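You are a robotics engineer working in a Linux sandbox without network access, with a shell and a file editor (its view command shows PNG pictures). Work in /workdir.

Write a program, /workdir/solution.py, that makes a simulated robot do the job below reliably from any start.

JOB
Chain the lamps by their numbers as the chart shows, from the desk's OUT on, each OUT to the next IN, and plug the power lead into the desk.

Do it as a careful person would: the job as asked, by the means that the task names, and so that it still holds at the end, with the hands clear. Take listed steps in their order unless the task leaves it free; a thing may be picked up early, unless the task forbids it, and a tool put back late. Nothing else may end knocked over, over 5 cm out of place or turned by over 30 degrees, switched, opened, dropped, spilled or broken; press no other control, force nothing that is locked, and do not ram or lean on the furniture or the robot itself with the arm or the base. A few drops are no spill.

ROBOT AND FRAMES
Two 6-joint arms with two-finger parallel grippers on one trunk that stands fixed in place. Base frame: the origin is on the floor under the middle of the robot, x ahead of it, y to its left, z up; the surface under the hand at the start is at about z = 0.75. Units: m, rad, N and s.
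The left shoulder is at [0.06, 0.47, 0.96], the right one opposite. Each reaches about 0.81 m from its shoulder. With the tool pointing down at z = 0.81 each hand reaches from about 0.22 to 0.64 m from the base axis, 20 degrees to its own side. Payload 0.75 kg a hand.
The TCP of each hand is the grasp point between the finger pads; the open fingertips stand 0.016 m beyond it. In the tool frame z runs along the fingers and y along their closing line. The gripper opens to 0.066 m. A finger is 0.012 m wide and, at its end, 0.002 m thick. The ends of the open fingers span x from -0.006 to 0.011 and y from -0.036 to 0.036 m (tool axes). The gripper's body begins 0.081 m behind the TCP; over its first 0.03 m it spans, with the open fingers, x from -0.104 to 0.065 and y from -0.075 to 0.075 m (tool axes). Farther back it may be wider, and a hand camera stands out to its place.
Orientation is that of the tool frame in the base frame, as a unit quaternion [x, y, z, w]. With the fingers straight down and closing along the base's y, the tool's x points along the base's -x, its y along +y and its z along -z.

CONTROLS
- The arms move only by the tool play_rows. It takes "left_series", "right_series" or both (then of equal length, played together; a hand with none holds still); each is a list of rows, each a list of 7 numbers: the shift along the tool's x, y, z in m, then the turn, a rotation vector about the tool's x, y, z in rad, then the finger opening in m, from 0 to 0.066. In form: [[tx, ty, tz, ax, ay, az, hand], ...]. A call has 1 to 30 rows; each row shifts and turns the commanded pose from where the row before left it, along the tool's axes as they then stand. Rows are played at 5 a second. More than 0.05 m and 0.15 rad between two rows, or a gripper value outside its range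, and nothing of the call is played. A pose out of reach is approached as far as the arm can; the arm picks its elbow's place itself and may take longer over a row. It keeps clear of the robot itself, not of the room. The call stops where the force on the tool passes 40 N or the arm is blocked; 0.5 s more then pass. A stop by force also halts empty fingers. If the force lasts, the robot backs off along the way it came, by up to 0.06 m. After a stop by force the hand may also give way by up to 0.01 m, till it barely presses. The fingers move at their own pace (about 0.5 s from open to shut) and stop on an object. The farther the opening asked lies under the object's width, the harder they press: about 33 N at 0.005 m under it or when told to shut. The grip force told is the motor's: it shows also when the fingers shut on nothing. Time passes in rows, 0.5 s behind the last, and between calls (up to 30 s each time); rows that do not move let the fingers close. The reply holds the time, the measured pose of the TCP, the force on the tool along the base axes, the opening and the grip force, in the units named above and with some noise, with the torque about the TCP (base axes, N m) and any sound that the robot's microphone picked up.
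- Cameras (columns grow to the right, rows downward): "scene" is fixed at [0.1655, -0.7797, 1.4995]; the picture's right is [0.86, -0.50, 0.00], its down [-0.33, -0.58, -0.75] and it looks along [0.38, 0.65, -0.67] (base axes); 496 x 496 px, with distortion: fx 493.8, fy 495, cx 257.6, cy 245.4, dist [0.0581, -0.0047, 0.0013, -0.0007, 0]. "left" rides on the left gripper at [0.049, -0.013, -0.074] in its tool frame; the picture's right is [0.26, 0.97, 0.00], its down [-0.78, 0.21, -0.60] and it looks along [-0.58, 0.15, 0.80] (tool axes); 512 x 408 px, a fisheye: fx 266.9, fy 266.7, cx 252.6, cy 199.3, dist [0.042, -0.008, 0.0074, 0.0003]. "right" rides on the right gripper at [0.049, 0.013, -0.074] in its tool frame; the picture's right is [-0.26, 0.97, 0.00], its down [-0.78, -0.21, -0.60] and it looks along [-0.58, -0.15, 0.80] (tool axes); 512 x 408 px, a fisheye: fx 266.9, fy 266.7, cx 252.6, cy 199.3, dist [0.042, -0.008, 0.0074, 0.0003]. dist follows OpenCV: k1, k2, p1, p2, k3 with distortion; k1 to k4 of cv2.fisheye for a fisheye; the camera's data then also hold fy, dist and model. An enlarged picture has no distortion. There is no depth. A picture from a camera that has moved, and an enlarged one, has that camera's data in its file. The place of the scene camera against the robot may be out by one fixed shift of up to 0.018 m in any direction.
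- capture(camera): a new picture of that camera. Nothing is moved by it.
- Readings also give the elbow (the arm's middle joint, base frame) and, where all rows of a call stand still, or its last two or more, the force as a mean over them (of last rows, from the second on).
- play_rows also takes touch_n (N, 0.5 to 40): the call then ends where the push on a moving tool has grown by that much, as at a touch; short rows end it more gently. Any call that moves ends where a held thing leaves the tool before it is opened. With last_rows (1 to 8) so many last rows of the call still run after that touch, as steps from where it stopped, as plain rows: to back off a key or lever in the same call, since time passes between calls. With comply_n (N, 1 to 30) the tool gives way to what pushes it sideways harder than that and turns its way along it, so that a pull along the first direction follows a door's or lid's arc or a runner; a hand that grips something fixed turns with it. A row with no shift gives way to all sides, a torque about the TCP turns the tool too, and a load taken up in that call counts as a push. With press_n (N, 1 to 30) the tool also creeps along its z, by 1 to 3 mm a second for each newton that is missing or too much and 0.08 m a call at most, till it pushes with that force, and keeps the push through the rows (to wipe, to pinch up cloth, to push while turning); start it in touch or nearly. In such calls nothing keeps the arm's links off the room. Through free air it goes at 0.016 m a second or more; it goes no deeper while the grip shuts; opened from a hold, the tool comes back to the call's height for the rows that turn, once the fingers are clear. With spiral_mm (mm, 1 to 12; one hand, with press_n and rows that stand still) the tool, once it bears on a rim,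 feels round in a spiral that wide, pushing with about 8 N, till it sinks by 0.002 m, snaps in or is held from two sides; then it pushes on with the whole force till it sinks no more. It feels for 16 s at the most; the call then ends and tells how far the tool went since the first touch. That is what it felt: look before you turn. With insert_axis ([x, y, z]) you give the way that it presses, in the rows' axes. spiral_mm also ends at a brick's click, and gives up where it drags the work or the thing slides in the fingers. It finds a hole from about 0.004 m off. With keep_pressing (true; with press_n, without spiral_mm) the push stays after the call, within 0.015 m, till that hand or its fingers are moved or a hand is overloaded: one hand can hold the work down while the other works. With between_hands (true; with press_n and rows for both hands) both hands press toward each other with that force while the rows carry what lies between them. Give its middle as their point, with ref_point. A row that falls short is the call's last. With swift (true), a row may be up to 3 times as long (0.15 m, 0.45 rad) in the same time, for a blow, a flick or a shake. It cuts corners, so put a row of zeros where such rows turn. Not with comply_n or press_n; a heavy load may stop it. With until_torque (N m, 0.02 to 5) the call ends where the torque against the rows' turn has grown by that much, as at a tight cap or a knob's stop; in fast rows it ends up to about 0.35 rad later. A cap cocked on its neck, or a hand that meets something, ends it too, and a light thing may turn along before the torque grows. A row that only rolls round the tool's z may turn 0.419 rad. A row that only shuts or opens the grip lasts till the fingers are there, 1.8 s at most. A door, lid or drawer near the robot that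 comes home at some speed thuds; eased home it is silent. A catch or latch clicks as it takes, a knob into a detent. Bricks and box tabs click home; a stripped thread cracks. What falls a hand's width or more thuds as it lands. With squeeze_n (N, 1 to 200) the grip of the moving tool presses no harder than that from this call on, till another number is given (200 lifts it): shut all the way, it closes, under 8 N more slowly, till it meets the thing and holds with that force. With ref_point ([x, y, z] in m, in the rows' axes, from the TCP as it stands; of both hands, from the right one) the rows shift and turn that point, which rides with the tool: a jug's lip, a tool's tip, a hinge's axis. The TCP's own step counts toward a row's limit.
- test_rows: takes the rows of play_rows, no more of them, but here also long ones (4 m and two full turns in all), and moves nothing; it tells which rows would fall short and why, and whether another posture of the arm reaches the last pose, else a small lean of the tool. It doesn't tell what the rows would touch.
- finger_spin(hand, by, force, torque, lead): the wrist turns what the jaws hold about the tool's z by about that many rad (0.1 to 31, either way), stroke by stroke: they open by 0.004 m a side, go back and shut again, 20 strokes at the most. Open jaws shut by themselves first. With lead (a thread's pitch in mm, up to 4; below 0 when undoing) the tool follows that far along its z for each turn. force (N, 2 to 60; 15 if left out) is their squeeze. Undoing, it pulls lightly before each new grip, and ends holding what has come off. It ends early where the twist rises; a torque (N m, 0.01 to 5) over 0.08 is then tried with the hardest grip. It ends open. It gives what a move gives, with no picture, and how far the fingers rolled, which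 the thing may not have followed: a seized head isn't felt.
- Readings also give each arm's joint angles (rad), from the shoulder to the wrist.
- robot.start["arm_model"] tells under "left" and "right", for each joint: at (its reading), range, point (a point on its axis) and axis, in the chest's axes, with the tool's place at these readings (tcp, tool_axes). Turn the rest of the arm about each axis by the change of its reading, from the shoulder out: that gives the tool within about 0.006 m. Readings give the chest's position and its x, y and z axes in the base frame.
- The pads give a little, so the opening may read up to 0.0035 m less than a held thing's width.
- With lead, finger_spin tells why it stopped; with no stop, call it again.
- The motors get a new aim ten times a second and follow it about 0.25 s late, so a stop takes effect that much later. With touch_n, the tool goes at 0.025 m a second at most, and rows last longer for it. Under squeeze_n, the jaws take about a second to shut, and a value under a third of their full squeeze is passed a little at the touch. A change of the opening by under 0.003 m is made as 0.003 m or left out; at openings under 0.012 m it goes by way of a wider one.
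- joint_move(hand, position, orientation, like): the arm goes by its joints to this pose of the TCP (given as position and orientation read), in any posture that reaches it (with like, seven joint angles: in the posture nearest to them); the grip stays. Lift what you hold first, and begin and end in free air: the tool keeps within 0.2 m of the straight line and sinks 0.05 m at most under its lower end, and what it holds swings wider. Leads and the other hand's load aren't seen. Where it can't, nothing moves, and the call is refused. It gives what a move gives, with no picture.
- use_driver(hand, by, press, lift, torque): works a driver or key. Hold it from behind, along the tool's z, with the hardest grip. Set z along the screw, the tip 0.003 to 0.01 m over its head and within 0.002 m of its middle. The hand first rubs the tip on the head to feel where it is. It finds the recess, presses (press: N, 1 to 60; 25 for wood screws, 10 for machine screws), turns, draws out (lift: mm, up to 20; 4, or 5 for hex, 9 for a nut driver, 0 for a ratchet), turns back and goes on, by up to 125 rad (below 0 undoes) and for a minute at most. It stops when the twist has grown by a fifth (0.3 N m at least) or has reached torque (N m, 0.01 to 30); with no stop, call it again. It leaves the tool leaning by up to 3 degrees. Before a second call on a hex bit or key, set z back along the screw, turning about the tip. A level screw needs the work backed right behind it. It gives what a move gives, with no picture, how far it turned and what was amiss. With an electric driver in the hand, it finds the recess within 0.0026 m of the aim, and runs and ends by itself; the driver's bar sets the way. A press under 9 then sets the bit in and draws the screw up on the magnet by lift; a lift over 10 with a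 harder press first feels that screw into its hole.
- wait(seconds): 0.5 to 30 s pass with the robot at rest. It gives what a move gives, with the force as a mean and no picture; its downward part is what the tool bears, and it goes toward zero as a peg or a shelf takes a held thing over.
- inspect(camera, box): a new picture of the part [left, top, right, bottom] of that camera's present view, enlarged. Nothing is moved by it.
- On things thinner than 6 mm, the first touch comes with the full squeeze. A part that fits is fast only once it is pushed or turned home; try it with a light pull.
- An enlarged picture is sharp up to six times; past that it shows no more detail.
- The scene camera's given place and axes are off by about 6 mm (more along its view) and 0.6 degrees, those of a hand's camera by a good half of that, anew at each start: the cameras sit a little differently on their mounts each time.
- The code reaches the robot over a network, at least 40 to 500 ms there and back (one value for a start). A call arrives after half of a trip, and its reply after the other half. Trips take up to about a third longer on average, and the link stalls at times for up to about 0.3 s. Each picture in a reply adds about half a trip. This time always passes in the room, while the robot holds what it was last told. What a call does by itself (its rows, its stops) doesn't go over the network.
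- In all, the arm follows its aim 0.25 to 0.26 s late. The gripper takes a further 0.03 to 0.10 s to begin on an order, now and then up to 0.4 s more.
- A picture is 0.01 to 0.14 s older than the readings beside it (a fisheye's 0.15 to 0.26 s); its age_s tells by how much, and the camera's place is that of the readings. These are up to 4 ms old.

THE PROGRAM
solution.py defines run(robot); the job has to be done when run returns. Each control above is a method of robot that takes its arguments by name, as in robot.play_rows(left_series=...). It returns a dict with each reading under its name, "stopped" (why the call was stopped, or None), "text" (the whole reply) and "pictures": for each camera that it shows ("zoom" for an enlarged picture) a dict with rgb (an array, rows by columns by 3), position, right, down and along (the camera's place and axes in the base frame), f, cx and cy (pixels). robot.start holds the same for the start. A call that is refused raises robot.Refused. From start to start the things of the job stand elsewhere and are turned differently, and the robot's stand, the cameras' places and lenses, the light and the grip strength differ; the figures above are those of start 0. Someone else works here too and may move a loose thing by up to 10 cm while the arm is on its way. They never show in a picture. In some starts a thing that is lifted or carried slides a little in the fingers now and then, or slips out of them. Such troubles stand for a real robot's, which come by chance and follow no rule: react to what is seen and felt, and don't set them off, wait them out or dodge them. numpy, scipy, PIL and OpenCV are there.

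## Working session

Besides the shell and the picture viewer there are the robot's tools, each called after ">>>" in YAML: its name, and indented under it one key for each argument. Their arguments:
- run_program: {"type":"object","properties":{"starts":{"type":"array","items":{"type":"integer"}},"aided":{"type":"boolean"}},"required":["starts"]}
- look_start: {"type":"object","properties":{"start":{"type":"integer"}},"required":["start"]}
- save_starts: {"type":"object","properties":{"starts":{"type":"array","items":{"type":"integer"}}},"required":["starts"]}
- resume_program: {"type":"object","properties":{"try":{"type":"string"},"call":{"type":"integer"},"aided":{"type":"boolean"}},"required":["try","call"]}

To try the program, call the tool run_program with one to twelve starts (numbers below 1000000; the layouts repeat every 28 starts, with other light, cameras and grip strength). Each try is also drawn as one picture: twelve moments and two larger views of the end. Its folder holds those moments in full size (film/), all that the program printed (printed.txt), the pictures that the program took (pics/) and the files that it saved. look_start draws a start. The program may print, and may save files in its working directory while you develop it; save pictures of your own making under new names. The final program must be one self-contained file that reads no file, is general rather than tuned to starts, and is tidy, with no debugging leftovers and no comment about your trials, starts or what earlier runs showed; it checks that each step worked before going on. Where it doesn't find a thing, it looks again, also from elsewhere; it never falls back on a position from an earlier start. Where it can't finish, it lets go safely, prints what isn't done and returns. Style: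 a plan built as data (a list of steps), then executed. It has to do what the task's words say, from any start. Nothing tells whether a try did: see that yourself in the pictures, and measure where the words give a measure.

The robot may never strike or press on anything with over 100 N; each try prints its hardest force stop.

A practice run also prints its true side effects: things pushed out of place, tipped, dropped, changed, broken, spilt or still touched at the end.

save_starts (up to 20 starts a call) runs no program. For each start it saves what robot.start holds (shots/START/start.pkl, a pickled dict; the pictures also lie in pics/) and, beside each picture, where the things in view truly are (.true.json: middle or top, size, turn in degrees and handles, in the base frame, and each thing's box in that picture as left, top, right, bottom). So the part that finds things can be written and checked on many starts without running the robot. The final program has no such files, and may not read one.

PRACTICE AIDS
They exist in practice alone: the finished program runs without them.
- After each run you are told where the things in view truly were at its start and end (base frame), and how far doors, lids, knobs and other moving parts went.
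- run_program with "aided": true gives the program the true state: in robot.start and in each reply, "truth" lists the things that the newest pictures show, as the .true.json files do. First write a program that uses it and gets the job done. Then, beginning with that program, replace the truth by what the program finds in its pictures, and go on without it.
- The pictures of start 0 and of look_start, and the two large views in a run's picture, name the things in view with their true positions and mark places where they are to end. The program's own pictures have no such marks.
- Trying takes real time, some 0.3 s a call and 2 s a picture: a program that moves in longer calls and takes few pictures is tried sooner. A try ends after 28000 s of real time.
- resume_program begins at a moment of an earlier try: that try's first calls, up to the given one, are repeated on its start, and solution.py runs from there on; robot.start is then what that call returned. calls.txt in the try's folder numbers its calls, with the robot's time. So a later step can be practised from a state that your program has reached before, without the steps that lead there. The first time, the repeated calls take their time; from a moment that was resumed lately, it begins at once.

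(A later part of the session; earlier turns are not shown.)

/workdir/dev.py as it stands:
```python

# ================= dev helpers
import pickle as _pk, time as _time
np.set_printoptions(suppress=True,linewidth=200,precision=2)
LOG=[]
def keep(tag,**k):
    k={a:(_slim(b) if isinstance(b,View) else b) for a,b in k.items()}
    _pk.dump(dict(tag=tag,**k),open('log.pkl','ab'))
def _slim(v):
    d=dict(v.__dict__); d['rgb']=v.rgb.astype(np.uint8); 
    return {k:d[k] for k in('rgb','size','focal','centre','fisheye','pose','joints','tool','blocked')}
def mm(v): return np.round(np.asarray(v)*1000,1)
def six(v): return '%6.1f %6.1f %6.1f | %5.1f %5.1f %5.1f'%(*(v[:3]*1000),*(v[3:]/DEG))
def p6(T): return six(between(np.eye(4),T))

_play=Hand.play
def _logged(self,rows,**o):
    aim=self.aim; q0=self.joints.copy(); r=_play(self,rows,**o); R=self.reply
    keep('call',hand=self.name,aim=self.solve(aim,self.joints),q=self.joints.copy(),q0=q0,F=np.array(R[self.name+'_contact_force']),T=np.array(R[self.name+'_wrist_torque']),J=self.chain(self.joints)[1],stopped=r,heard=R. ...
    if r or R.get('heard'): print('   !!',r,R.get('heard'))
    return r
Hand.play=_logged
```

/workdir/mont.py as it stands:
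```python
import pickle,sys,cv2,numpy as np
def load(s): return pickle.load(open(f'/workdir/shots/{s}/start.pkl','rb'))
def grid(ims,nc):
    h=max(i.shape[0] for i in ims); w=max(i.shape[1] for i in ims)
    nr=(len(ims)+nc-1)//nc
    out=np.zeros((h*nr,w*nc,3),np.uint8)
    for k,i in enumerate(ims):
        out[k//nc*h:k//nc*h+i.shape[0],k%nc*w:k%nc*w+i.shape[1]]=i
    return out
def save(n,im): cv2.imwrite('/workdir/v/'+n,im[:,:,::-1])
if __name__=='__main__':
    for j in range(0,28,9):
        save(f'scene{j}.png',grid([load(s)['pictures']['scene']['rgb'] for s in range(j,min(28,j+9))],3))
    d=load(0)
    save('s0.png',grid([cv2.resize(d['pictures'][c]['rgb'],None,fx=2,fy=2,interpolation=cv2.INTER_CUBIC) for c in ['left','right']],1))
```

```bash
cd /workdir && for s in 0 1 4 8; do echo == $s; grep -v '^False\|^True\|^desk' runs/014_start$s/printed.txt | cut -c1-190 | awk '/^\[/{n++} n<2 || !/ err |push/'; done
```

```text
== 0
fingers True    1.7   -0.7    2.5 |   0.1  -0.1  -0.1
fingers True    2.3    0.1   -8.6 |   0.1   0.0   0.3
[('yellow', ' 400.3  198.8  757.7 |  -0.5  -0.5  -5.5'), ('yellow', ' 394.8  141.8  758.0 |   1.6  -0.0  -6.8')]
hover  401.4  199.7  756.6 |   0.6  -0.3  -5.6 1.0    1.0    1.1   -1.1 |   1.2   0.3  -0.1
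down t=48.6 pose  380.5  202.9  770.1 |   0.0   0.6  -5.6 F [-2.4  3.1  4. ] gap 34.0 None
   miss    2.2    1.1   -2.5 |   0.0   0.6   0.0
at  401.3  200.1  757.5 |   1.2  -0.1  -5.4 1.0
shut t=50.3 pose  380.9  201.0  770.5 |  -0.4   0.3  -6.1 F [-1.5  2.   2.9] gap 15.8 None
lift t=51.8 pose  381.1  199.2  800.3 |  -0.8   0.2  -6.1 F [ 3.2 -4.  -5.5] gap 15.8 None
pre t=53.2 pose  433.8  149.7  784.9 |  -1.7   0.6  -0.5 F [-5.3  5.5  2.3] gap 15.8 None
held    2.6    0.6    0.5 |   0.8  -0.5   0.1 0.8941176470588236 socket    0.9    1.5    0.9 |  -0.0  -0.1  -0.0 1.0 79
  0.7   0.4 err [-2.5 -0.3 -2.5] [-0.6 -0.6  0.4] [ 0.4 -0.8 -0.4] vis-kin [-3.  -0.5  1. ] | [-1.2  1.  -0.3] [0.6 0.6 0.4] [1.6 0.6 0.4] [0.4 0.3 0.1] [-8.9  2.6  1.9]
  0.4   0.1 err [1.2 0.7 0.9] [-0.6 -0.5 -0.7] [ 0.2  0.3 -0.5] vis-kin [-0.8  0.1  0.1] | [-2.   0.5 -0.1] [ 0.2 -0.4  0.7] [1.6 0.1 0.9] [1.6 0.3 0. ] [-10.9   5.5   4.2]
 -0.2  -1.9 err [-0.8  0.1 -0.2] [-0.4 -0.8 -0.6] [ 0.1 -0.2  0.2] vis-kin [-0.7  0.1  0.2] | [-2.  -0.7 -2. ] [-1.8 -0.7 -1.9] [-0.7 -0.8 -1.2] [-3.  -1.1 -0.7] [-16.    7.6   7.8]
 -0.2  -1.3 err [ 0.6  1.1 -0.3] [-0.5 -1.1  0.3] [-0.9  0.4 -0.4] vis-kin [-1.5  0.9 -0.4] | [-1.2 -1.4 -1. ] [ 0.9 -1.1 -0.3] [ 2.4 -0.8 -0.3] [ 2.3  0.1 -0.2] [-11.5   5.6   4.8]
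  1.6  -0.2 err [ 0.6  1.8 -0.2] [-1.1 -1.6 -1.6] [ 0.6 -1.2 -0.4] vis-kin [-1.1  0.6  0.9] | [-1.8  1.6 -1.1] [ 0.2 -0.6 -0.1] [ 1.5 -0.4 -0.2] [1.3 0.3 0.2] [-8.9  4.1  2. ]
 -0.8   0.6 err [-0.6 -0.4 -1.2] [ 0.4 -1.1 -0.2] [ 1.4 -0.2  0.6] vis-kin [-2.9  0.6  0.6] | [-1.9 -0.1  0.5] [ 1.  -0.4  0.7] [ 2.5 -0.4  0.7] [ 2.   0.4 -0.3] [-11.9   5.7   2.4]
 -1.2  -0.8 err [-0.9  0.7 -0.4] [ 0.5  0.2 -0.7] [-0.3 -1.2 -1. ] vis-kin [-0.8  0.2 -0.3] | [-2.  -3.2 -1.2] [-2.1 -3.8 -1.6] [-1.8 -3.7 -1.5] [-3.  -3.7 -1.8] [-13.9   4.7   3.1]
  1.9   1.7 err [-0.6 -0.1  0.6] [0.6 0.6 0.5] [-0.2 -2.1 -0.4] vis-kin [-1.2  0.4 -0.2] | [-1.9  2.3 -0.1] [-1.7  2.6 -0.9] [-1.5  2.7 -1.1] [-4.   2.7 -0.7] [-16.5   5.6   3.6]
 -0.6  -2.0 err [ 0.   0.7 -0.6] [ 0.2 -1.1 -1. ] [-0.2 -0.5 -1.3] vis-kin [-1.3  0.6  0.1] | [-1.1 -0.2 -1.7] [-0.4 -0.7 -1.5] [ 0.3 -1.1 -0.9] [-2.3 -0.9 -0.5] [-13.1   3.8   6.8]
 -1.4  -1.0 err [-1.3  0.1  0.1] [ 0.4  0.6 -0.6] [ 0.1 -0.6 -0.6] vis-kin [-1.8  1.1  0.4] | [-1.5 -3.7 -1.6] [-1.6 -4.4 -2.7] [-1.4 -4.3 -2.6] [-2.3 -4.  -2.9] [-13.7   2.9   5.3]
  0.0   0.0 err [0.6 0.5 0.5] [-0.3 -0.5 -2. ] [ 0.9 -0.9  0.4] vis-kin [-1.8  0.2  0.2] | [-1.6  0.6 -1.3] [ 0.4 -0.6 -0.1] [ 2.7 -0.2  0.3] [ 2.4  0.6 -0.3] [-7.9  1.7  2.6]
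  push 10    6.1    0.2    0.3 |   0.1   0.7  -0.6 [-17.1   6.3   3.7] None
   !! None snap
  push 15   10.9    0.8    0.5 |   0.3   0.5  -1.0 [-18.2   3.6   2.8] snap
  relax   11.1    0.1   -0.0 |  -0.0   0.8  -0.6 [-3.2  0.9  4. ]
  open   12.0   -0.8    0.3 |  -0.2   0.9  -0.9 [-0.9 -0.4 -0.7]
[('orange', ' 411.0 -436.7  757.7 |   1.5  -0.3  11.6'), ('orange', ' 400.1 -381.9  757.8 |  -3.2  -0.5  10.5')]
hover  412.6 -436.1  757.5 |   0.4   0.4  11.1 1.0    1.7    0.3   -0.2 |  -1.0   0.8  -0.6
down t=198.1 pose  409.3 -430.4  814.7 |   1.2   1.0  11.6 F [-4.   0.2  1.5] gap 34.0 None
   miss  -36.1    6.3  -30.8 |  -1.4   0.8   0.2
at  413.4 -436.7  758.6 |   0.1  -0.0  11.1 1.0
shut t=199.8 pose  409.9 -430.6  815.0 |   1.6   0.7  11.1 F [-2.7  0.1  1.5] gap 0.0 None
lift t=202.0 pose  428.8 -431.4  891.7 |   1.1  -0.7   9.2 F [-0.1  0.1 -5.8] gap 0.0 None
pre t=203.5 pose  457.4 -422.5  879.5 |   2.2  -0.4  -0.4 F [-5.  -1.1  1.9] gap 0.0 None
held  -16.8  -10.0  -45.6 |  -2.5  -0.9  -0.3 0.19047619047619047 socket    1.0   -0.0    0.7 |  -0.0  -0.0  -0.0 1.0 13
  relax  128.2  -40.5  132.6 |   2.2  -6.4  -1.5 [ 2.3  0.9 -4.6]
  open  128.8  -39.6  133.4 |   2.3  -6.6  -1.4 [ 3.9  1.2 -3.9]
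== 1
fingers True   -0.8   -0.1    4.0 |   0.0  -0.0  -0.5
fingers True   -2.8    1.4    5.6 |  -0.1   0.1   0.1
[('yellow', ' 422.1  209.4  758.6 |  -3.1  -0.1  18.1'), ('yellow', ' 439.3  156.4  758.6 |   4.9   1.5  20.0')]
hover  421.2  209.0  757.8 |  -0.5   0.5  18.8 1.0   -1.0   -0.1   -0.8 |   2.7   0.2   0.7
down t=48.3 pose  403.6  202.6  770.8 |  -0.0  -0.1  18.7 F [-3.6  4.2  3.7] gap 34.0 None
   miss    0.4   -0.3   -0.7 |   0.1  -0.1   0.1
at  421.2  209.2  757.8 |  -0.1   1.0  18.5 1.0
shut t=49.9 pose  404.1  202.4  770.7 |  -0.1  -0.1  18.6 F [-2.3  1.9  3.2] gap 15.9 None
lift t=51.3 pose  405.4  201.9  797.4 |  -0.1  -0.3  18.8 F [ 2.5 -3.5 -5.9] gap 15.9 None
pre t=52.9 pose  474.5  157.2  788.1 |  -0.1  -0.9   2.1 F [-5.2  5.3  2.5] gap 15.9 None
held    0.5    0.6   -0.5 |   0.2   0.3   0.1 0.9047619047619048 socket    0.9    0.0   -0.0 |   0.0  -0.0  -0.0 1.0 60
 -0.3   0.1 err [-0.1 -0.9  1. ] [ 0.3 -0.8 -0.8] [0.5 0.6 0.1] vis-kin [-2.  -0.9  1.2] | [-1.9  0.2 -0.1] [0.4 0.6 0.3] [1.5 0.5 0.2] [2.3 0.5 0.3] [-11.7   3.4   1.9]
  1.0   1.7 err [-0.8 -1.1  0.1] [ 0.1  0.2 -0.1] [-0.6  0.3 -0.7] vis-kin [-1.3 -0.5  0.9] | [-1.7  0.3  1.1] [-0.4  0.5  0.7] [1.  0.7 0.7] [1.6 0.4 0.8] [-10.7   2.6   2.8]
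 -1.4   0.2 err [0.6 1.7 0.4] [-0.6 -2.3 -0.8] [-0.3 -1.7  0. ] vis-kin [-1.9 -0.9  0.4] | [-3.4 -2.4 -0.7] [-3.3 -2.7 -1. ] [-1.2 -3.4  0.3] [-3.9 -3.2  0.5] [-13.8   5.2   3.2]
  1.3  -1.4 err [-0.   1.4  0.4] [ 0.4 -0.5 -1.2] [-0.2 -0.   0.3] vis-kin [-3.1  1.   0.2] | [-2.   0.9 -1.1] [-1.1  0.8 -1.5] [-0.1  0.8 -1.4] [-3.   2.  -1.1] [-15.6   6.2   5.5]
  0.8   1.5 err [-0.4  0.4  0.4] [-0.1 -0.6  0.1] [ 0.8 -0.1  0.4] vis-kin [-2.9  2.  -0.4] | [-0.4  0.5  1.7] [0.1 0.4 0.9] [1.3 0.4 1.7] [0.4 3.1 0.7] [-12.9   2.4   3.7]
  0.4  -0.8 err [ 0.2 -0.1 -0.3] [ 0.1  0.1 -0.7] [ 0.5 -0.3 -0.3] vis-kin [-3.8  2.7 -0.6] | [-1.5 -0.3 -1.1] [ 1.2  1.2 -0.7] [ 1.8  1.2 -0.8] [ 0.6  4.4 -2.1] [-14.6   5.4   4.2]
 -0.0  -0.0 err [-0.3 -0.3  0.2] [ 0.4  0.8 -0.6] [-0.  -0.7 -0.5] vis-kin [-3.9  3.  -0.7] | [-0.5 -0.6  0.8] [ 2.3 -0.   0.5] [2.4 0.  0.3] [-0.3  2.9 -0.8] [-12.2   5.7   3.1]
 -1.4   2.1 err [ 0.8 -0.1 -0.3] [-1.  -0.2  0.2] [0.3 0.6 0.4] vis-kin [-2.4  3.9 -1.7] | [-1.2 -2.9  3. ] [2.8 0.3 2.6] [2.9 0.3 2.4] [1.3 3.8 1.1] [-13.9   6.9   4.2]
 -1.1   2.0 err [-0.3 -0.4  0.5] [-0.5 -0.8 -0.7] [ 0.2  1.1 -0.5] vis-kin [-3.1  3.9 -1.4] | [-0.8 -2.5  1.8] [ 2.9 -0.1  2.9] [3.1 0.1 2.7] [1.6 3.5 1.2] [-13.    5.6   4. ]
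  1.1  -2.2 err [ 0.5 -0.9  1.2] [-0.8  2.2 -1.4] [-0.2 -0.7 -0. ] vis-kin [-4.7  2.9 -0.6] | [-0.9  0.8 -2.1] [ 2.8  1.7 -0.6] [ 3.   1.9 -0.7] [ 0.4  4.9 -1.9] [-14.7   6.8   3.5]
  0.0   0.0 err [0.5 0.4 1.1] [ 0.4 -0.2 -0.6] [ 0.3  0.2 -0.5] vis-kin [-4.3  3.8 -1. ] | [-1.3 -0.9 -0. ] [2.5 1.  0.9] [2.6 1.1 0.8] [ 1.8  4.6 -0.7] [-10.1   2.1   3.9]
  push 10    5.8    0.9    2.1 |  -0.1  -0.1  -0.2 [-14.2   5.    2.1] None
  push 15    7.5    1.3    2.7 |   0.1   0.2  -0.0 [-22.    3.9   4.2] None
  push 20    7.7    1.6    2.6 |   0.2   0.2  -0.1 [-26.6   3.6   3.6] None
  push 25   10.0    5.3    2.3 |   0.5   0.3   0.3 [-30.6   7.6   1.9] None
   !! stopped in row 4 (left hand): the arm was blocked; the commanded pose is now the measured one None
  push 30   12.5    8.0    2.0 |   0.8   0.3   0.1 [-0.2  0.1 -0.2] None
  relax   12.5    8.3    1.9 |   0.9   0.4   0.1 [ 4.1 -3.5 -2.7]
  open   12.5    8.8    1.2 |   0.9   0.7   0.1 [ 3.6 -3.  -0.7]
[('orange', ' 422.1 -406.5  758.6 |  -3.4   1.3  -9.0'), ('orange', ' 430.7 -350.9  757.5 |   1.2  -0.3  -9.1')]
hover  423.4 -404.4  756.8 |  -0.1   0.2  -8.1 1.0    1.0    2.3   -1.7 |   3.4  -0.9   1.0
down t=201.6 pose  405.9 -399.8  770.8 |   0.6   0.2  -7.8 F [-3.3 -1.8  3.1] gap 34.0 None
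   miss   -0.8    2.1   -1.3 |  -0.6   0.2   0.0
at  424.2 -404.6  757.1 |  -1.8  -0.7  -8.2 1.0
shut t=203.2 pose  406.5 -400.2  770.9 |   0.5   0.1  -7.8 F [-4.  -0.9  2.6] gap 15.9 None
lift t=204.6 pose  408.9 -397.9  799.8 |   1.2  -0.3  -7.3 F [ 3.4  2.  -3.6] gap 15.9 None
pre t=206.2 pose  465.1 -427.1  799.2 |   2.0  -1.2  -1.2 F [-5.   0.6  4.1] gap 16.6 None
held   -2.1   -0.0   -0.5 |  -1.7  -4.7  -0.2 0.8172043010752689 socket    1.5   -0.1    0.8 |  -0.0  -0.1  -0.0 0.9577464788732394 68
   !! None snap
  relax  -36.9    1.4   12.4 |   1.4  -7.2  -1.8 [ 13.9  -1.3 -12.3]
  open  -35.8    8.7   18.5 |   2.1  -7.7  -1.0 [ 6.   0.6 -4.8]
== 4
fingers True    1.1   -3.6   -3.1 |   0.1  -0.0  -0.0
fingers True    3.4    1.2    2.7 |  -0.0   0.1   0.0
[('yellow', ' 504.1  174.5  757.8 |  -3.1   0.1 -10.9'), ('yellow', ' 513.5  231.1  757.8 |  -1.9   0.5 -10.3')]
hover  516.5  233.2  758.6 |  -0.6   0.1  -9.1 1.0    2.5    2.6    0.9 |   1.3  -0.4   1.2
down t=51.0 pose  495.5  234.6  769.9 |  -0.4   0.5  -9.1 F [-3.1  1.8  3.6] gap 34.1 None
   miss    3.1   -2.0   -0.5 |   0.4   0.5  -0.2
at  517.0  233.2  758.8 |  -0.1  -0.2  -9.2 0.9552238805970149
shut t=52.7 pose  496.3  234.5  770.0 |  -0.4   0.3  -9.4 F [-3.1  1.9  2.7] gap 16.1 None
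lift t=54.4 pose  495.9  232.0  796.7 |  -0.8   0.5  -9.6 F [ 6.4 -4.3 -5.6] gap 16.1 None
pre t=55.8 pose  495.8  199.8  783.3 |  -0.4   0.9  -0.4 F [-6.1  4.7  1.9] gap 16.1 None
held    3.0    0.5    1.2 |  -0.4  -0.6   0.1 0.8292682926829268 socket    1.7    1.3    0.7 |  -0.0   0.0  -0.0 0.9714285714285714 68
  2.1   1.8 err [-2.2  0.1 -1.6] [-0.7 -0.9 -0.6] [ 0.1 -1.6  0.8] vis-kin [-0.9 -0.   0.5] | [-2.1  0.5  1.1] [ 0.  -0.2  0.6] [ 0.6 -0.8  0.7] [-0.2  0.   0.7] [-8.4  1.3 -0.2]
 -0.7   1.8 err [-0.4  0.4  0.1] [ 0.8  0.1 -0.7] [ 0.3 -1.3 -0.7] vis-kin [-1.8  0.3  0.3] | [-2.2 -1.7  1.2] [-0.3 -1.4  0.9] [ 0.4 -1.6  0.8] [ 0.1 -0.4  0.6] [-10.6   2.4   0.8]
  0.5  -0.8 err [-1.3  0.6 -1.3] [ 0.5 -1.1  0.4] [ 1.8 -1.   0.1] vis-kin [-0.9  0.6  0.1] | [-1.7 -0.5 -0.7] [-1.7 -0.9 -1. ] [ 0.6 -1.4 -0. ] [0.4 0.1 0.5] [-12.4   2.5   1.1]
 -1.3   1.9 err [-1.3 -0.9  0.2] [ 0.4  1.6 -0.7] [ 0.2 -1.3 -0.3] vis-kin [-0.2  1.   0.8] | [-2.8 -3.1  1.1] [-2.7 -3.9  0.7] [-2.4 -4.3  0.2] [-3.1 -2.7  1.3] [-18.7   6.4   4.1]
 -2.2   1.4 err [ 0.5  0.6 -0. ] [0.5 0.  0.6] [-0.4  0.4  0.1] vis-kin [-2.1  0.8  0.2] | [-2.6 -3.6  0.4] [-2.6 -4.1 -0.1] [-2.5 -4.3 -0.1] [-4.5 -3.2  0.8] [-17.9   5.3   4. ]
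  1.9  -2.1 err [ 0.1 -1.1 -0.8] [ 0.3  0.  -1. ] [ 0.6  0.1 -0.5] vis-kin [-2.   0.8  0.5] | [-2.7  0.6 -2.7] [-2.6  0.3 -3. ] [-2.5  0.  -3.2] [-3.4  1.5 -2.9] [-15.6   4.9   2.1]
 -1.0   1.2 err [-0.7  0.9  0.8] [-1.1 -0.8 -0.2] [-0.4  0.4 -1.1] vis-kin [-1.4  1.   0.3] | [-1.1 -1.9  0.7] [ 0.1 -1.5  0.3] [ 1.6 -1.9  0.4] [ 0.6 -0.5  0.5] [-9.3  1.8  2.6]
  0.7   1.2 err [1.1 0.  0.4] [ 0.4 -0.8  1.2] [-0.1 -1.6 -0.7] vis-kin [-1.3  0.8 -0.3] | [-2.9  0.3  0.9] [-1.  -1.1  0.7] [-0.  -1.4  0.7] [0.3 0.1 0.6] [-11.1   2.9   1.5]
 -1.2   1.4 err [-0.5  0.8 -2. ] [-2.  -1.1  0.5] [-0.   0.  -0.3] vis-kin [-1.8  0.6  0.5] | [-1.5 -1.8  0.7] [ 0.2 -1.6  0.7] [ 1.1 -1.8  0.6] [ 0.7 -0.5  0.4] [-12.4   3.3   2.2]
  0.5  -1.3 err [ 0.3 -0.7 -0.2] [-0.2  0.4 -0.3] [-0.4 -0.4  0.6] vis-kin [-0.6  1.3 -0.1] | [-2.1 -0.4 -1.5] [-1.5 -1.3 -1.1] [ 1.2 -1.5 -0.6] [1.  0.1 0.3] [-13.1   3.8   2.6]
  0.0   0.0 err [ 0.4  0.4 -0.3] [ 0.  -0.5  0.2] [-0.8 -1.  -1.1] vis-kin [-1.   0.8  1. ] | [-1.5 -0.4 -0.2] [-0.4 -1.1 -0.7] [ 1.2 -1.2 -0.9] [0.7 0.1 0.4] [-9.5  1.2  1.7]
  push 10    4.2   -1.2   -0.8 |  -0.0   0.5  -0.9 [-14.1   2.8   0.4] None
  push 15    5.9   -2.1   -0.9 |   0.0   0.4  -0.6 [-23.9   4.1   3.6] None
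  push 20    6.8   -2.5   -0.9 |   0.2   0.6  -0.7 [-28.7   5.9   4.2] None
   !! None snap
  push 25   11.4   -1.8   -0.3 |  -0.1   0.2  -0.4 [-26.2   1.2   1. ] snap
  relax   10.7   -0.6    0.1 |  -0.5   0.2  -0.0 [ 2.8 -1.5  3.1]
  open    9.4   -1.9   -0.6 |  -0.3   0.7  -0.8 [-0.7  0.4 -0.2]
[('orange', ' 440.8 -375.8  758.6 |  -2.6   2.1 -27.7'), ('orange', ' 466.7 -325.5  757.8 |   0.4  -0.4 -27.2')]
hover  443.4 -375.4  758.1 |  -0.2   0.3 -27.2 1.0    2.2    1.5   -0.4 |   2.7  -1.2   0.5
down t=206.4 pose  424.5 -363.8  770.8 |   0.9   0.5 -27.2 F [-2.3 -1.8  2.9] gap 34.1 None
   miss    3.5    1.7   -2.3 |  -0.7   0.7   0.4
at  443.8 -375.4  757.7 |   0.1  -0.6 -27.0 1.0
shut t=208.2 pose  424.7 -363.8  770.6 |   0.7   0.8 -27.3 F [-4.7 -3.1  4.5] gap 16.1 None
lift t=209.7 pose  425.8 -360.7  798.6 |   1.8   0.6 -27.3 F [ 5.2  2.4 -5. ] gap 16.1 None
pre t=211.5 pose  473.2 -378.6  785.7 |   0.9   1.8  -0.5 F [-4.9 -1.4  3. ] gap 16.1 None
held    8.5   -1.4   -1.5 |  -0.9  -1.6   0.4 0.8588235294117647 socket    0.9    0.1   -0.1 |  -0.1  -0.1  -0.0 0.9857142857142858 69
  relax   11.6   -8.3    4.3 |   1.2   0.9  -0.2 [ 5.2  1.2 -3.2]
  open   10.1   -7.5    3.2 |   1.2   1.2  -0.1 [-2.  -0.5 -1.5]
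== 8
fingers True    0.1    0.5    1.5 |  -0.0  -0.1  -0.1
fingers True   -2.1    1.2   -9.7 |   0.1  -0.0   0.3
[('yellow', ' 455.8  110.6  758.1 |   3.4   0.1  12.9'), ('yellow', ' 468.2   55.3  757.9 |   1.3  -0.2  12.4')]
hover  454.5  114.8  756.0 |  -0.1   0.8  12.7 1.0   -0.4    4.3   -2.3 |  -3.5   1.0  -0.2
down t=42.2 pose  436.7  109.3  770.4 |  -0.4  -0.1  12.7 F [-1.   1.2  3.8] gap 34.0 None
   miss   -0.5   -1.5   -1.9 |   0.4  -0.0  -0.2
at  457.6  115.6  756.8 |   0.1  -0.6  12.1 0.8676470588235294
shut t=43.4 pose  436.9  110.6  769.6 |   0.0  -0.2  12.7 F [-5.2  7.7  5.2] gap 15.8 None
lift t=44.6 pose  437.2  110.0  796.6 |  -0.4  -0.3  12.6 F [ 3.4 -5.6 -5.3] gap 15.8 None
pre t=45.8 pose  483.7  151.6  786.8 |   0.0   0.7   1.9 F [-5.3  4.5  2.5] gap 15.8 None
held    1.0    0.5    0.2 |  -1.5   0.5  -0.1 0.927710843373494 socket    2.9   -1.9   -1.8 |  -0.1  -0.0   0.0 0.9791666666666666 47
 -0.7  -1.2 err [-1.  -0.5  0.7] [-0.9  0.1  0.1] [-0.7 -1.1 -0.4] vis-kin [-1.2 -1.9 -1.6] | [-3.2 -3.3 -2.1] [-3.3 -4.  -2.8] [-2.8 -4.3 -2.9] [-2.  -5.5 -4.5] [-12.6   2.1   6.1]
 -1.7  -1.2 err [ 0.2 -0.5  0.1] [ 1.3  0.5 -0.8] [-0.1 -0.1 -0.5] vis-kin [-1.  -1.  -1.6] | [-3.1 -2.8 -2. ] [-3.  -3.2 -2.3] [-1.8 -3.8 -2. ] [-2.7 -4.2 -4. ] [-15.5   6.4   6. ]
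  1.0  -0.3 err [-0.4  1.7 -0.3] [ 0.7 -0.8 -0. ] [-0.2 -0.7  0.3] vis-kin [-1.8 -0.3 -2. ] | [-1.9 -0.3 -0.1] [-1.  -0.6  0.3] [-0.1 -0.4  0.5] [-2.4 -1.  -1. ] [-14.4   6.3   5.6]
  1.9  -0.9 err [-0.3 -1.4  0.2] [ 0.3  1.  -0. ] [-0.  -0.5 -0.6] vis-kin [-2.1  0.4 -1.7] | [-1.5  1.4 -1.6] [-1.2  1.  -1.5] [2.2 0.4 1.3] [1.5 0.6 0.2] [-8.3  1.6  2.8]
  1.9  -0.9 err [-0.4  1.2  0.9] [-0.7 -0.2 -0.3] [-0.   0.3  0. ] vis-kin [-2.4 -0.2 -1.5] | [-1.2  1.6 -1.9] [-1.1  0.3 -2.9] [-0.5  0.1 -2.9] [-2.5  0.1 -4.5] [-14.2   4.5   4. ]
  0.6  -0.6 err [ 1.2 -0.6 -0.5] [-0.8 -0.7 -0.7] [ 1.3  1.5 -0.5] vis-kin [-2.9  0.4 -2.1] | [-1.   0.7 -0.8] [ 1.  -0.6  0.7] [ 4.3 -0.1  1.7] [ 3.3  0.8 -0.7] [-12.3   4.5   3.9]
 -1.5   0.7 err [ 0.5 -0.9  1. ] [-0.1 -0.1 -0.2] [ 0.4 -0.8 -0.1] vis-kin [-2.7  0.5 -1.7] | [-0.9 -1.9  0.9] [ 2.  -0.6  1.7] [ 3.6 -0.1  1.5] [ 2.5  0.7 -0.4] [-6.9  1.1  2.3]
 -1.0   0.7 err [-0.5  1.3 -0.5] [-0.4 -0.4  0.3] [ 0.1 -0.   0.3] vis-kin [-3.7  0.6 -1.8] | [-1.4 -1.8  1.3] [ 2.7 -0.6  2.2] [ 4.6 -0.5  1.9] [ 3.4  0.5 -1. ] [-13.2   6.5   3. ]
 -1.1   0.4 err [ 0.2 -0.3 -0.4] [ 0.4 -0.5  0.9] [1.2 0.4 0.1] vis-kin [-3.2  0.3 -1.9] | [-1.1 -1.5 -0.3] [ 1.4 -0.6  0.6] [4.1 0.  1.8] [ 3.2  0.5 -0.8] [-7.1  1.9  2.8]
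 -0.3  -1.3 err [-0.1  0.4 -0.2] [-0.3  0.1  0.1] [-1.3 -1.2 -0.1] vis-kin [-3.2  0.6 -0.9] | [-1.3  0.  -1.1] [ 0.5 -0.3 -0.9] [ 0.6 -0.4 -0.9] [-2.1 -0.  -2.4] [-11.3   1.4   4.1]
  0.0   0.0 err [-0.2 -0.1 -0.3] [-0.3  0.3  0.9] [ 0.2 -0.1  0.2] vis-kin [-2.8  0.5 -2.1] | [-0.4  0.2 -1. ] [ 0.9 -0.   0. ] [ 2.9 -0.6  1.5] [ 1.4  0.  -0.7] [-5.6  1.1  4. ]
  push 10    8.7   -0.6    1.7 |  -0.3  -0.4  -0.4 [-13.9   4.7   0.4] None
  push 15   13.6    3.0    1.4 |   0.2  -0.1  -0.2 [-24.7   7.5   1.4] None
  push 20   15.9    3.0    1.4 |   0.2  -0.0  -0.3 [-31.7   7.    4.8] None
   !! None snap
  push 25   20.0    6.9    1.4 |   0.4  -0.1  -0.1 [-33.7   6.1   1.9] snap
  relax   19.7    7.2    2.0 |   0.3  -0.4  -0.0 [-0.5 -0.3  6.5]
  open   19.6    7.2    2.1 |   0.3  -0.4  -0.0 [-0.1 -0.5 -0.9]
[('orange', ' 423.3 -433.4  758.5 |   1.9   1.8  22.9'), ('orange', ' 402.2 -382.2  758.6 |  -1.8   1.6  22.1')]
hover  424.6 -430.3  754.3 |  -0.8  -0.5  21.9 1.0    2.5    2.1   -4.2 |  -3.0  -1.7  -0.9
down t=173.8 pose  406.3 -435.9  768.9 |   0.7   0.1  21.3 F [-15.8  -0.3  25. ] gap 33.5 None
   miss   -0.1    1.7   -2.3 |  -0.2  -0.1   0.9
at  427.4 -428.9  755.1 |  -4.4  -2.0  22.2 0.9436619718309859
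shut t=175.0 pose  409.0 -441.7  768.8 |   0.4  -0.3  20.7 F [-8.3 -3.  13.1] gap 15.8 None
lift t=176.4 pose  410.6 -437.4  796.4 |   0.6  -0.6  21.0 F [ 7.4 -0.7 -3.6] gap 15.8 None
pre t=178.7 pose  473.8 -437.1  785.9 |   5.4   0.7  -4.2 F [-4.7 -2.5  3.5] gap 15.8 None
held    2.5    4.9    1.1 |  -5.3  -0.7   3.6 0.2247191011235955 socket    2.2    1.5    0.8 |  -0.0  -0.1   0.0 0.9807692307692307 51
  relax   21.9   -2.2   22.9 |  13.8  -8.0   2.5 [-11.1  -3.2   2.9]
  open   23.6    8.4   26.0 |  14.7  -8.3   3.8 [-1.8  0.4 -1.2]
```

```bash
cd /workdir; ls; wc -l src/*.py dev.py exp.py off.py; cat build.sh; cat src/a_base.py
```

```text
ba.py
ba2.py
ba3.py
ba_init.pkl
ba_out.pkl
build.sh
dev.py
exp.py
exp2.py
exp_ins.py
f1.py
f2.py
k1.py
k2.py
k3.py
k4.py
k5.py
kin.py
lib0.py
m1.py
m2.py
mont.py
off.py
pics
runs
s1.py
shots
solution.py
src
start0
t1.py
t10.py
t2.py
t3.py
t4.py
t5.py
t6.py
t7.py
t8.py
t9.py
v
  249 src/a_base.py
  199 src/b_hand.py
  230 src/c_rig.py
  181 src/d_plugs.py
   22 dev.py
  103 exp.py
   32 off.py
 1016 total
cd /workdir; cat src/*.py dev.py ${1:-exp.py} > solution.py; python3 -m pyflakes solution.py 2>/dev/null; python3 -c "import solution"; date
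"""Chain the lamps from the desk's OUT by their numbers, then plug in the power lead.

Everything is found with the hand cameras. Lamps, plugs and fingertips are located by
fitting their known outlines to edges in the pictures. The lamps also serve as the gauge
on which each arm learns how far its true pose lies from its readings.
"""
from dataclasses import dataclass, field
from itertools import product

import cv2
import numpy as np
from scipy.ndimage import gaussian_filter1d, map_coordinates
from scipy.optimize import linear_sum_assignment
from scipy.spatial.transform import Rotation

MM = 0.001
DEG = np.pi / 180
X, Y, Z = np.eye(3)
BENCH = 0.75
WIDE_OPEN = 66 * MM


class Failure(Exception):
    """A step didn't work; the message says why."""


# ---------------------------------------------------------------- geometry

def turn(vector):
    return cv2.Rodrigues(np.asarray(vector, float))[0]


def frame(position=(0, 0, 0), rotation=np.eye(3)):
    pose = np.eye(4)
    pose[:3, :3], pose[:3, 3] = rotation, position
    return pose


def motion(six):
    """The pose of a shift and a rotation vector."""
    return frame(six[:3], turn(six[3:]))


def inverse(pose):
    return frame(-pose[:3, :3].T @ pose[:3, 3], pose[:3, :3].T)


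def between(first, second):
    """Shift and rotation vector from one pose to another, in the axes of the first."""
    pose = inverse(first) @ second
    return np.r_[pose[:3, 3], Rotation.from_matrix(pose[:3, :3]).as_rotvec()]


def place(pose, points):
    return np.asarray(points) @ pose[:3, :3].T + pose[:3, 3]


def shifted(pose, shift):
    return frame(pose[:3, 3] + shift, pose[:3, :3])


def level(position, yaw=0.0):
    return frame(position, turn(Z * yaw))


def heading(pose):
    return np.arctan2(pose[1, 0], pose[0, 0])


def pointing(position, tilt, yaw=0.0):
    """A tool pose with the fingers down, leaning ahead by tilt, turned about z by yaw."""
    return frame(position, turn(Z * yaw) @ turn(-Y * tilt) @ np.diag([-1.0, 1.0, -1.0]))


def unit_vector(vector):
    return vector / np.linalg.norm(vector, axis=-1, keepdims=True)


def corners(low, high):
    return np.array(list(product(*zip(low, high))))


def pierces(eye, points, low, high):
    """Which of the lines from the eye through the points pass through a box."""
    steps = (np.array([low, high])[:, None] - eye) / (points - eye + 1e-12)
    return steps.min(axis=0).max(axis=1) < steps.max(axis=0).min(axis=1)


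# ---------------------------------------------------------------- pictures

def sample(image, pixels):
    """Interpolated values of a one-channel image at pixels given as column, row."""
    return map_coordinates(image, [pixels[..., 1], pixels[..., 0]], order=1, mode="nearest")


class View:
    """A picture with the pose of its camera and of the tool that carries it."""

    def __init__(self, picture):
        self.rgb = np.asarray(picture["rgb"], np.float32)
        self.grey = self.rgb.mean(axis=2)
        self.size = np.array(self.grey.shape[::-1])
        self.focal = np.array([picture["f"], picture.get("fy", picture["f"])])
        self.centre = np.array([picture["cx"], picture["cy"]])
        self.fisheye = np.array(picture["dist"]) if picture.get("model") == "fisheye" else None
        axes = np.column_stack([picture[name] for name in ("right", "down", "along")])
        self.pose = frame(picture["position"], Rotation.from_matrix(axes).as_matrix())
        self.joints = self.tool = self.blocked = None

    @property
    def eye(self):
        return self.pose[:3, 3]

    def project(self, points):
        local = place(inverse(self.pose), points)
        across, depth = local[..., :2], local[..., 2:]
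        if self.fisheye is None:
            return across / np.maximum(depth, MM) * self.focal + self.centre
        radius = np.maximum(np.linalg.norm(across, axis=-1, keepdims=True), 1e-9)
        angle = np.arctan2(radius, depth)
        bent = angle * np.polyval(np.r_[self.fisheye[::-1], 1], angle ** 2)
        return across / radius * bent * self.focal + self.centre

    def on_level(self, pixels, height):
        """Where the rays through these pixels meet a level plane."""
        across = (np.asarray(pixels, float) - self.centre) / self.focal
        if self.fisheye is not None:
            across = cv2.fisheye.undistortPoints(across[None], np.eye(3), self.fisheye)[0]
        rays = np.c_[across, np.ones(len(across))] @ self.pose[:3, :3].T
        return self.eye + rays * ((height - self.eye[2]) / np.minimum(rays[:, 2:], -1e-3))

    def shows(self, pixels, border=4):
        """Which pixels lie in the picture and not behind a finger."""
        inside = np.all((pixels > border) & (pixels < self.size - 1 - border), axis=-1)
        return inside & (sample(self.blocked, pixels) == 0)

    def outline(self, points):
        """Mask of the convex body that has these corners."""
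        mask = np.zeros(self.grey.shape, np.uint8)
        pixels = np.clip(self.project(points), -4000, 4000)
        cv2.fillConvexPoly(mask, cv2.convexHull(np.round(pixels).astype(np.int32)), 1)
        return mask


# ---------------------------------------------------------------- fitting outlines to edges
# An outline is an array with one row for each sample: its point, the edge's direction
# there, the direction in which the image's value is to fall, and 1 if any change will do.

def segment(start, end, falling, count, span=0.75):
    start, end = np.asarray(start, float), np.asarray(end, float)
    shares = 0.5 + np.linspace(-span, span, count)[:, None] / 2
    rest = np.r_[unit_vector(end - start), falling, 0]
    return np.c_[start + (end - start) * shares, np.tile(rest, (count, 1))]


def rectangle(centre, first, second, sign=1, count=5):
    """A rectangle with these half sides, bright inside (sign 1) or dark inside (-1)."""
    sides = ((first, second), (-first, second), (second, first), (-second, first))
    return np.vstack([segment(centre + out - along, centre + out + along,
                              sign * unit_vector(out), count) for out, along in sides])


def edge_normals(view, pose, edges):
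    """Pixels of an outline's samples, their normals, and the pixels a millimetre along these."""
    pixels = view.project(place(pose, edges[:, :3]))
    tangent = view.project(place(pose, edges[:, :3] + edges[:, 3:6] * MM)) - pixels
    falling = view.project(place(pose, edges[:, :3] + edges[:, 6:9] * MM)) - pixels
    normals = unit_vector(np.c_[-tangent[:, 1], tangent[:, 0]] + 1e-12)
    scale = np.sum(normals * falling, axis=1)
    return pixels, normals * np.sign(scale)[:, None], np.abs(scale)


def find_edges(view, image, pixels, normals, any_change, reach, least):
    """The steepest fall of the image along each normal, and whether it is a clear one."""
    extent = np.ceil(reach.max()) + 3
    offsets = np.arange(-extent, extent + 0.1, 0.5)
    lines = pixels[:, None] + normals[:, None] * offsets[:, None]

    def falls(layer):
        return -2 * gaussian_filter1d(sample(layer, lines), 1.6, axis=1, order=1)

    fall = falls(image)
    if any_change.any():
        change = np.linalg.norm([falls(view.rgb[..., layer]) for layer in range(3)], axis=0) / 1.5
        fall[any_change] = change[any_change]
    nearness = 1 - 0.3 * (offsets / reach[:, None]) ** 2
    best = np.where(np.abs(offsets) <= reach[:, None], fall * nearness, -1e3).argmax(axis=1)
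    before, peak, after = (fall[np.arange(len(best)), best + step] for step in (-1, 0, 1))
    bend = np.minimum(before - 2 * peak + after, -1e-6)
    found = offsets[best] + 0.5 * np.clip(0.5 * (before - after) / bend, -1, 1)
    clear = (peak > least) & (peak >= before - 0.3) & (peak >= after - 0.3)
    return pixels + normals * found[:, None], clear


def best_shift(view, image, pose, edges, shifts, depth=1.5 * MM, enough=50):
    """The pose, among some shifted ones, whose outline shows most contrast, and that contrast."""
    points = place(pose, edges[:, :3])[None] + shifts[:, None]
    across = edges[:, 6:9] @ pose[:3, :3].T * depth
    high, low = view.project(points - across), view.project(points + across)
    contrast = np.clip(sample(image, high) - sample(image, low), -enough, enough) / enough
    scores = np.mean(contrast * (view.shows(high) & view.shows(low)), axis=1)
    return shifted(pose, shifts[scores.argmax()]), scores.max()


@dataclass
class Fit:
    pose: np.ndarray
    agreeing: np.ndarray    # which samples lie on an edge
    visible: np.ndarray     # which samples the picture could show
    weights: np.ndarray     # the picture alone asks for weights @ between(pose, x) = target
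    target: np.ndarray

    @property
    def share(self):
        return self.agreeing.sum() / max(self.visible.sum(), 1)


def fit_outline(view, image, pose, outline, spread, reaches, prior=None, least=4.0):
    """Refine a pose till outline(pose) lies on the image's edges.

    spread gives the standard deviations round the prior pose, along and about its axes;
    reaches gives, round by round, how many millimetres off an edge is looked for.
    """
    prior = pose if prior is None else prior
    stiffness = np.diag(1 / np.asarray(spread, float))
    for reach in reaches:
        edges = outline(pose)
        pixels, normals, scale = edge_normals(view, pose, edges)
        visible = view.shows(pixels) & (scale > 0.25)
        window = np.clip(scale * reach, 1.5, 40)
        found, clear = find_edges(view, image, pixels, normals, edges[:, 9] > 0, window, least)
        noise = np.maximum(0.6, 0.2 * scale)
        for _ in range(3):
            points = edges[:, :3]
            pixels = view.project(place(pose, points))
            miss = np.sum((found - pixels) * normals, axis=1)
            slope = np.column_stack([
                np.sum((view.project(place(pose, points + axis * 1e-5)) - pixels) * normals, axis=1)
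                for axis in (X, Y, Z)]) / 1e-5
            trust = (visible & clear) / (1 + (miss / (0.4 * window)) ** 2) / noise
            rows = np.c_[slope, np.cross(points, slope)] * trust[:, None]
            change = np.linalg.lstsq(np.vstack([rows, stiffness]),
                                     np.r_[miss * trust, -stiffness @ between(prior, pose)],
                                     rcond=None)[0]
            pose = pose @ motion(change)
    basis, weights = np.linalg.qr(rows)
    agreeing = visible & clear & (np.abs(miss) < np.maximum(1.0, 0.5 * scale))
    return Fit(pose, agreeing, visible, weights, basis.T @ (miss * trust - rows @ change))
```

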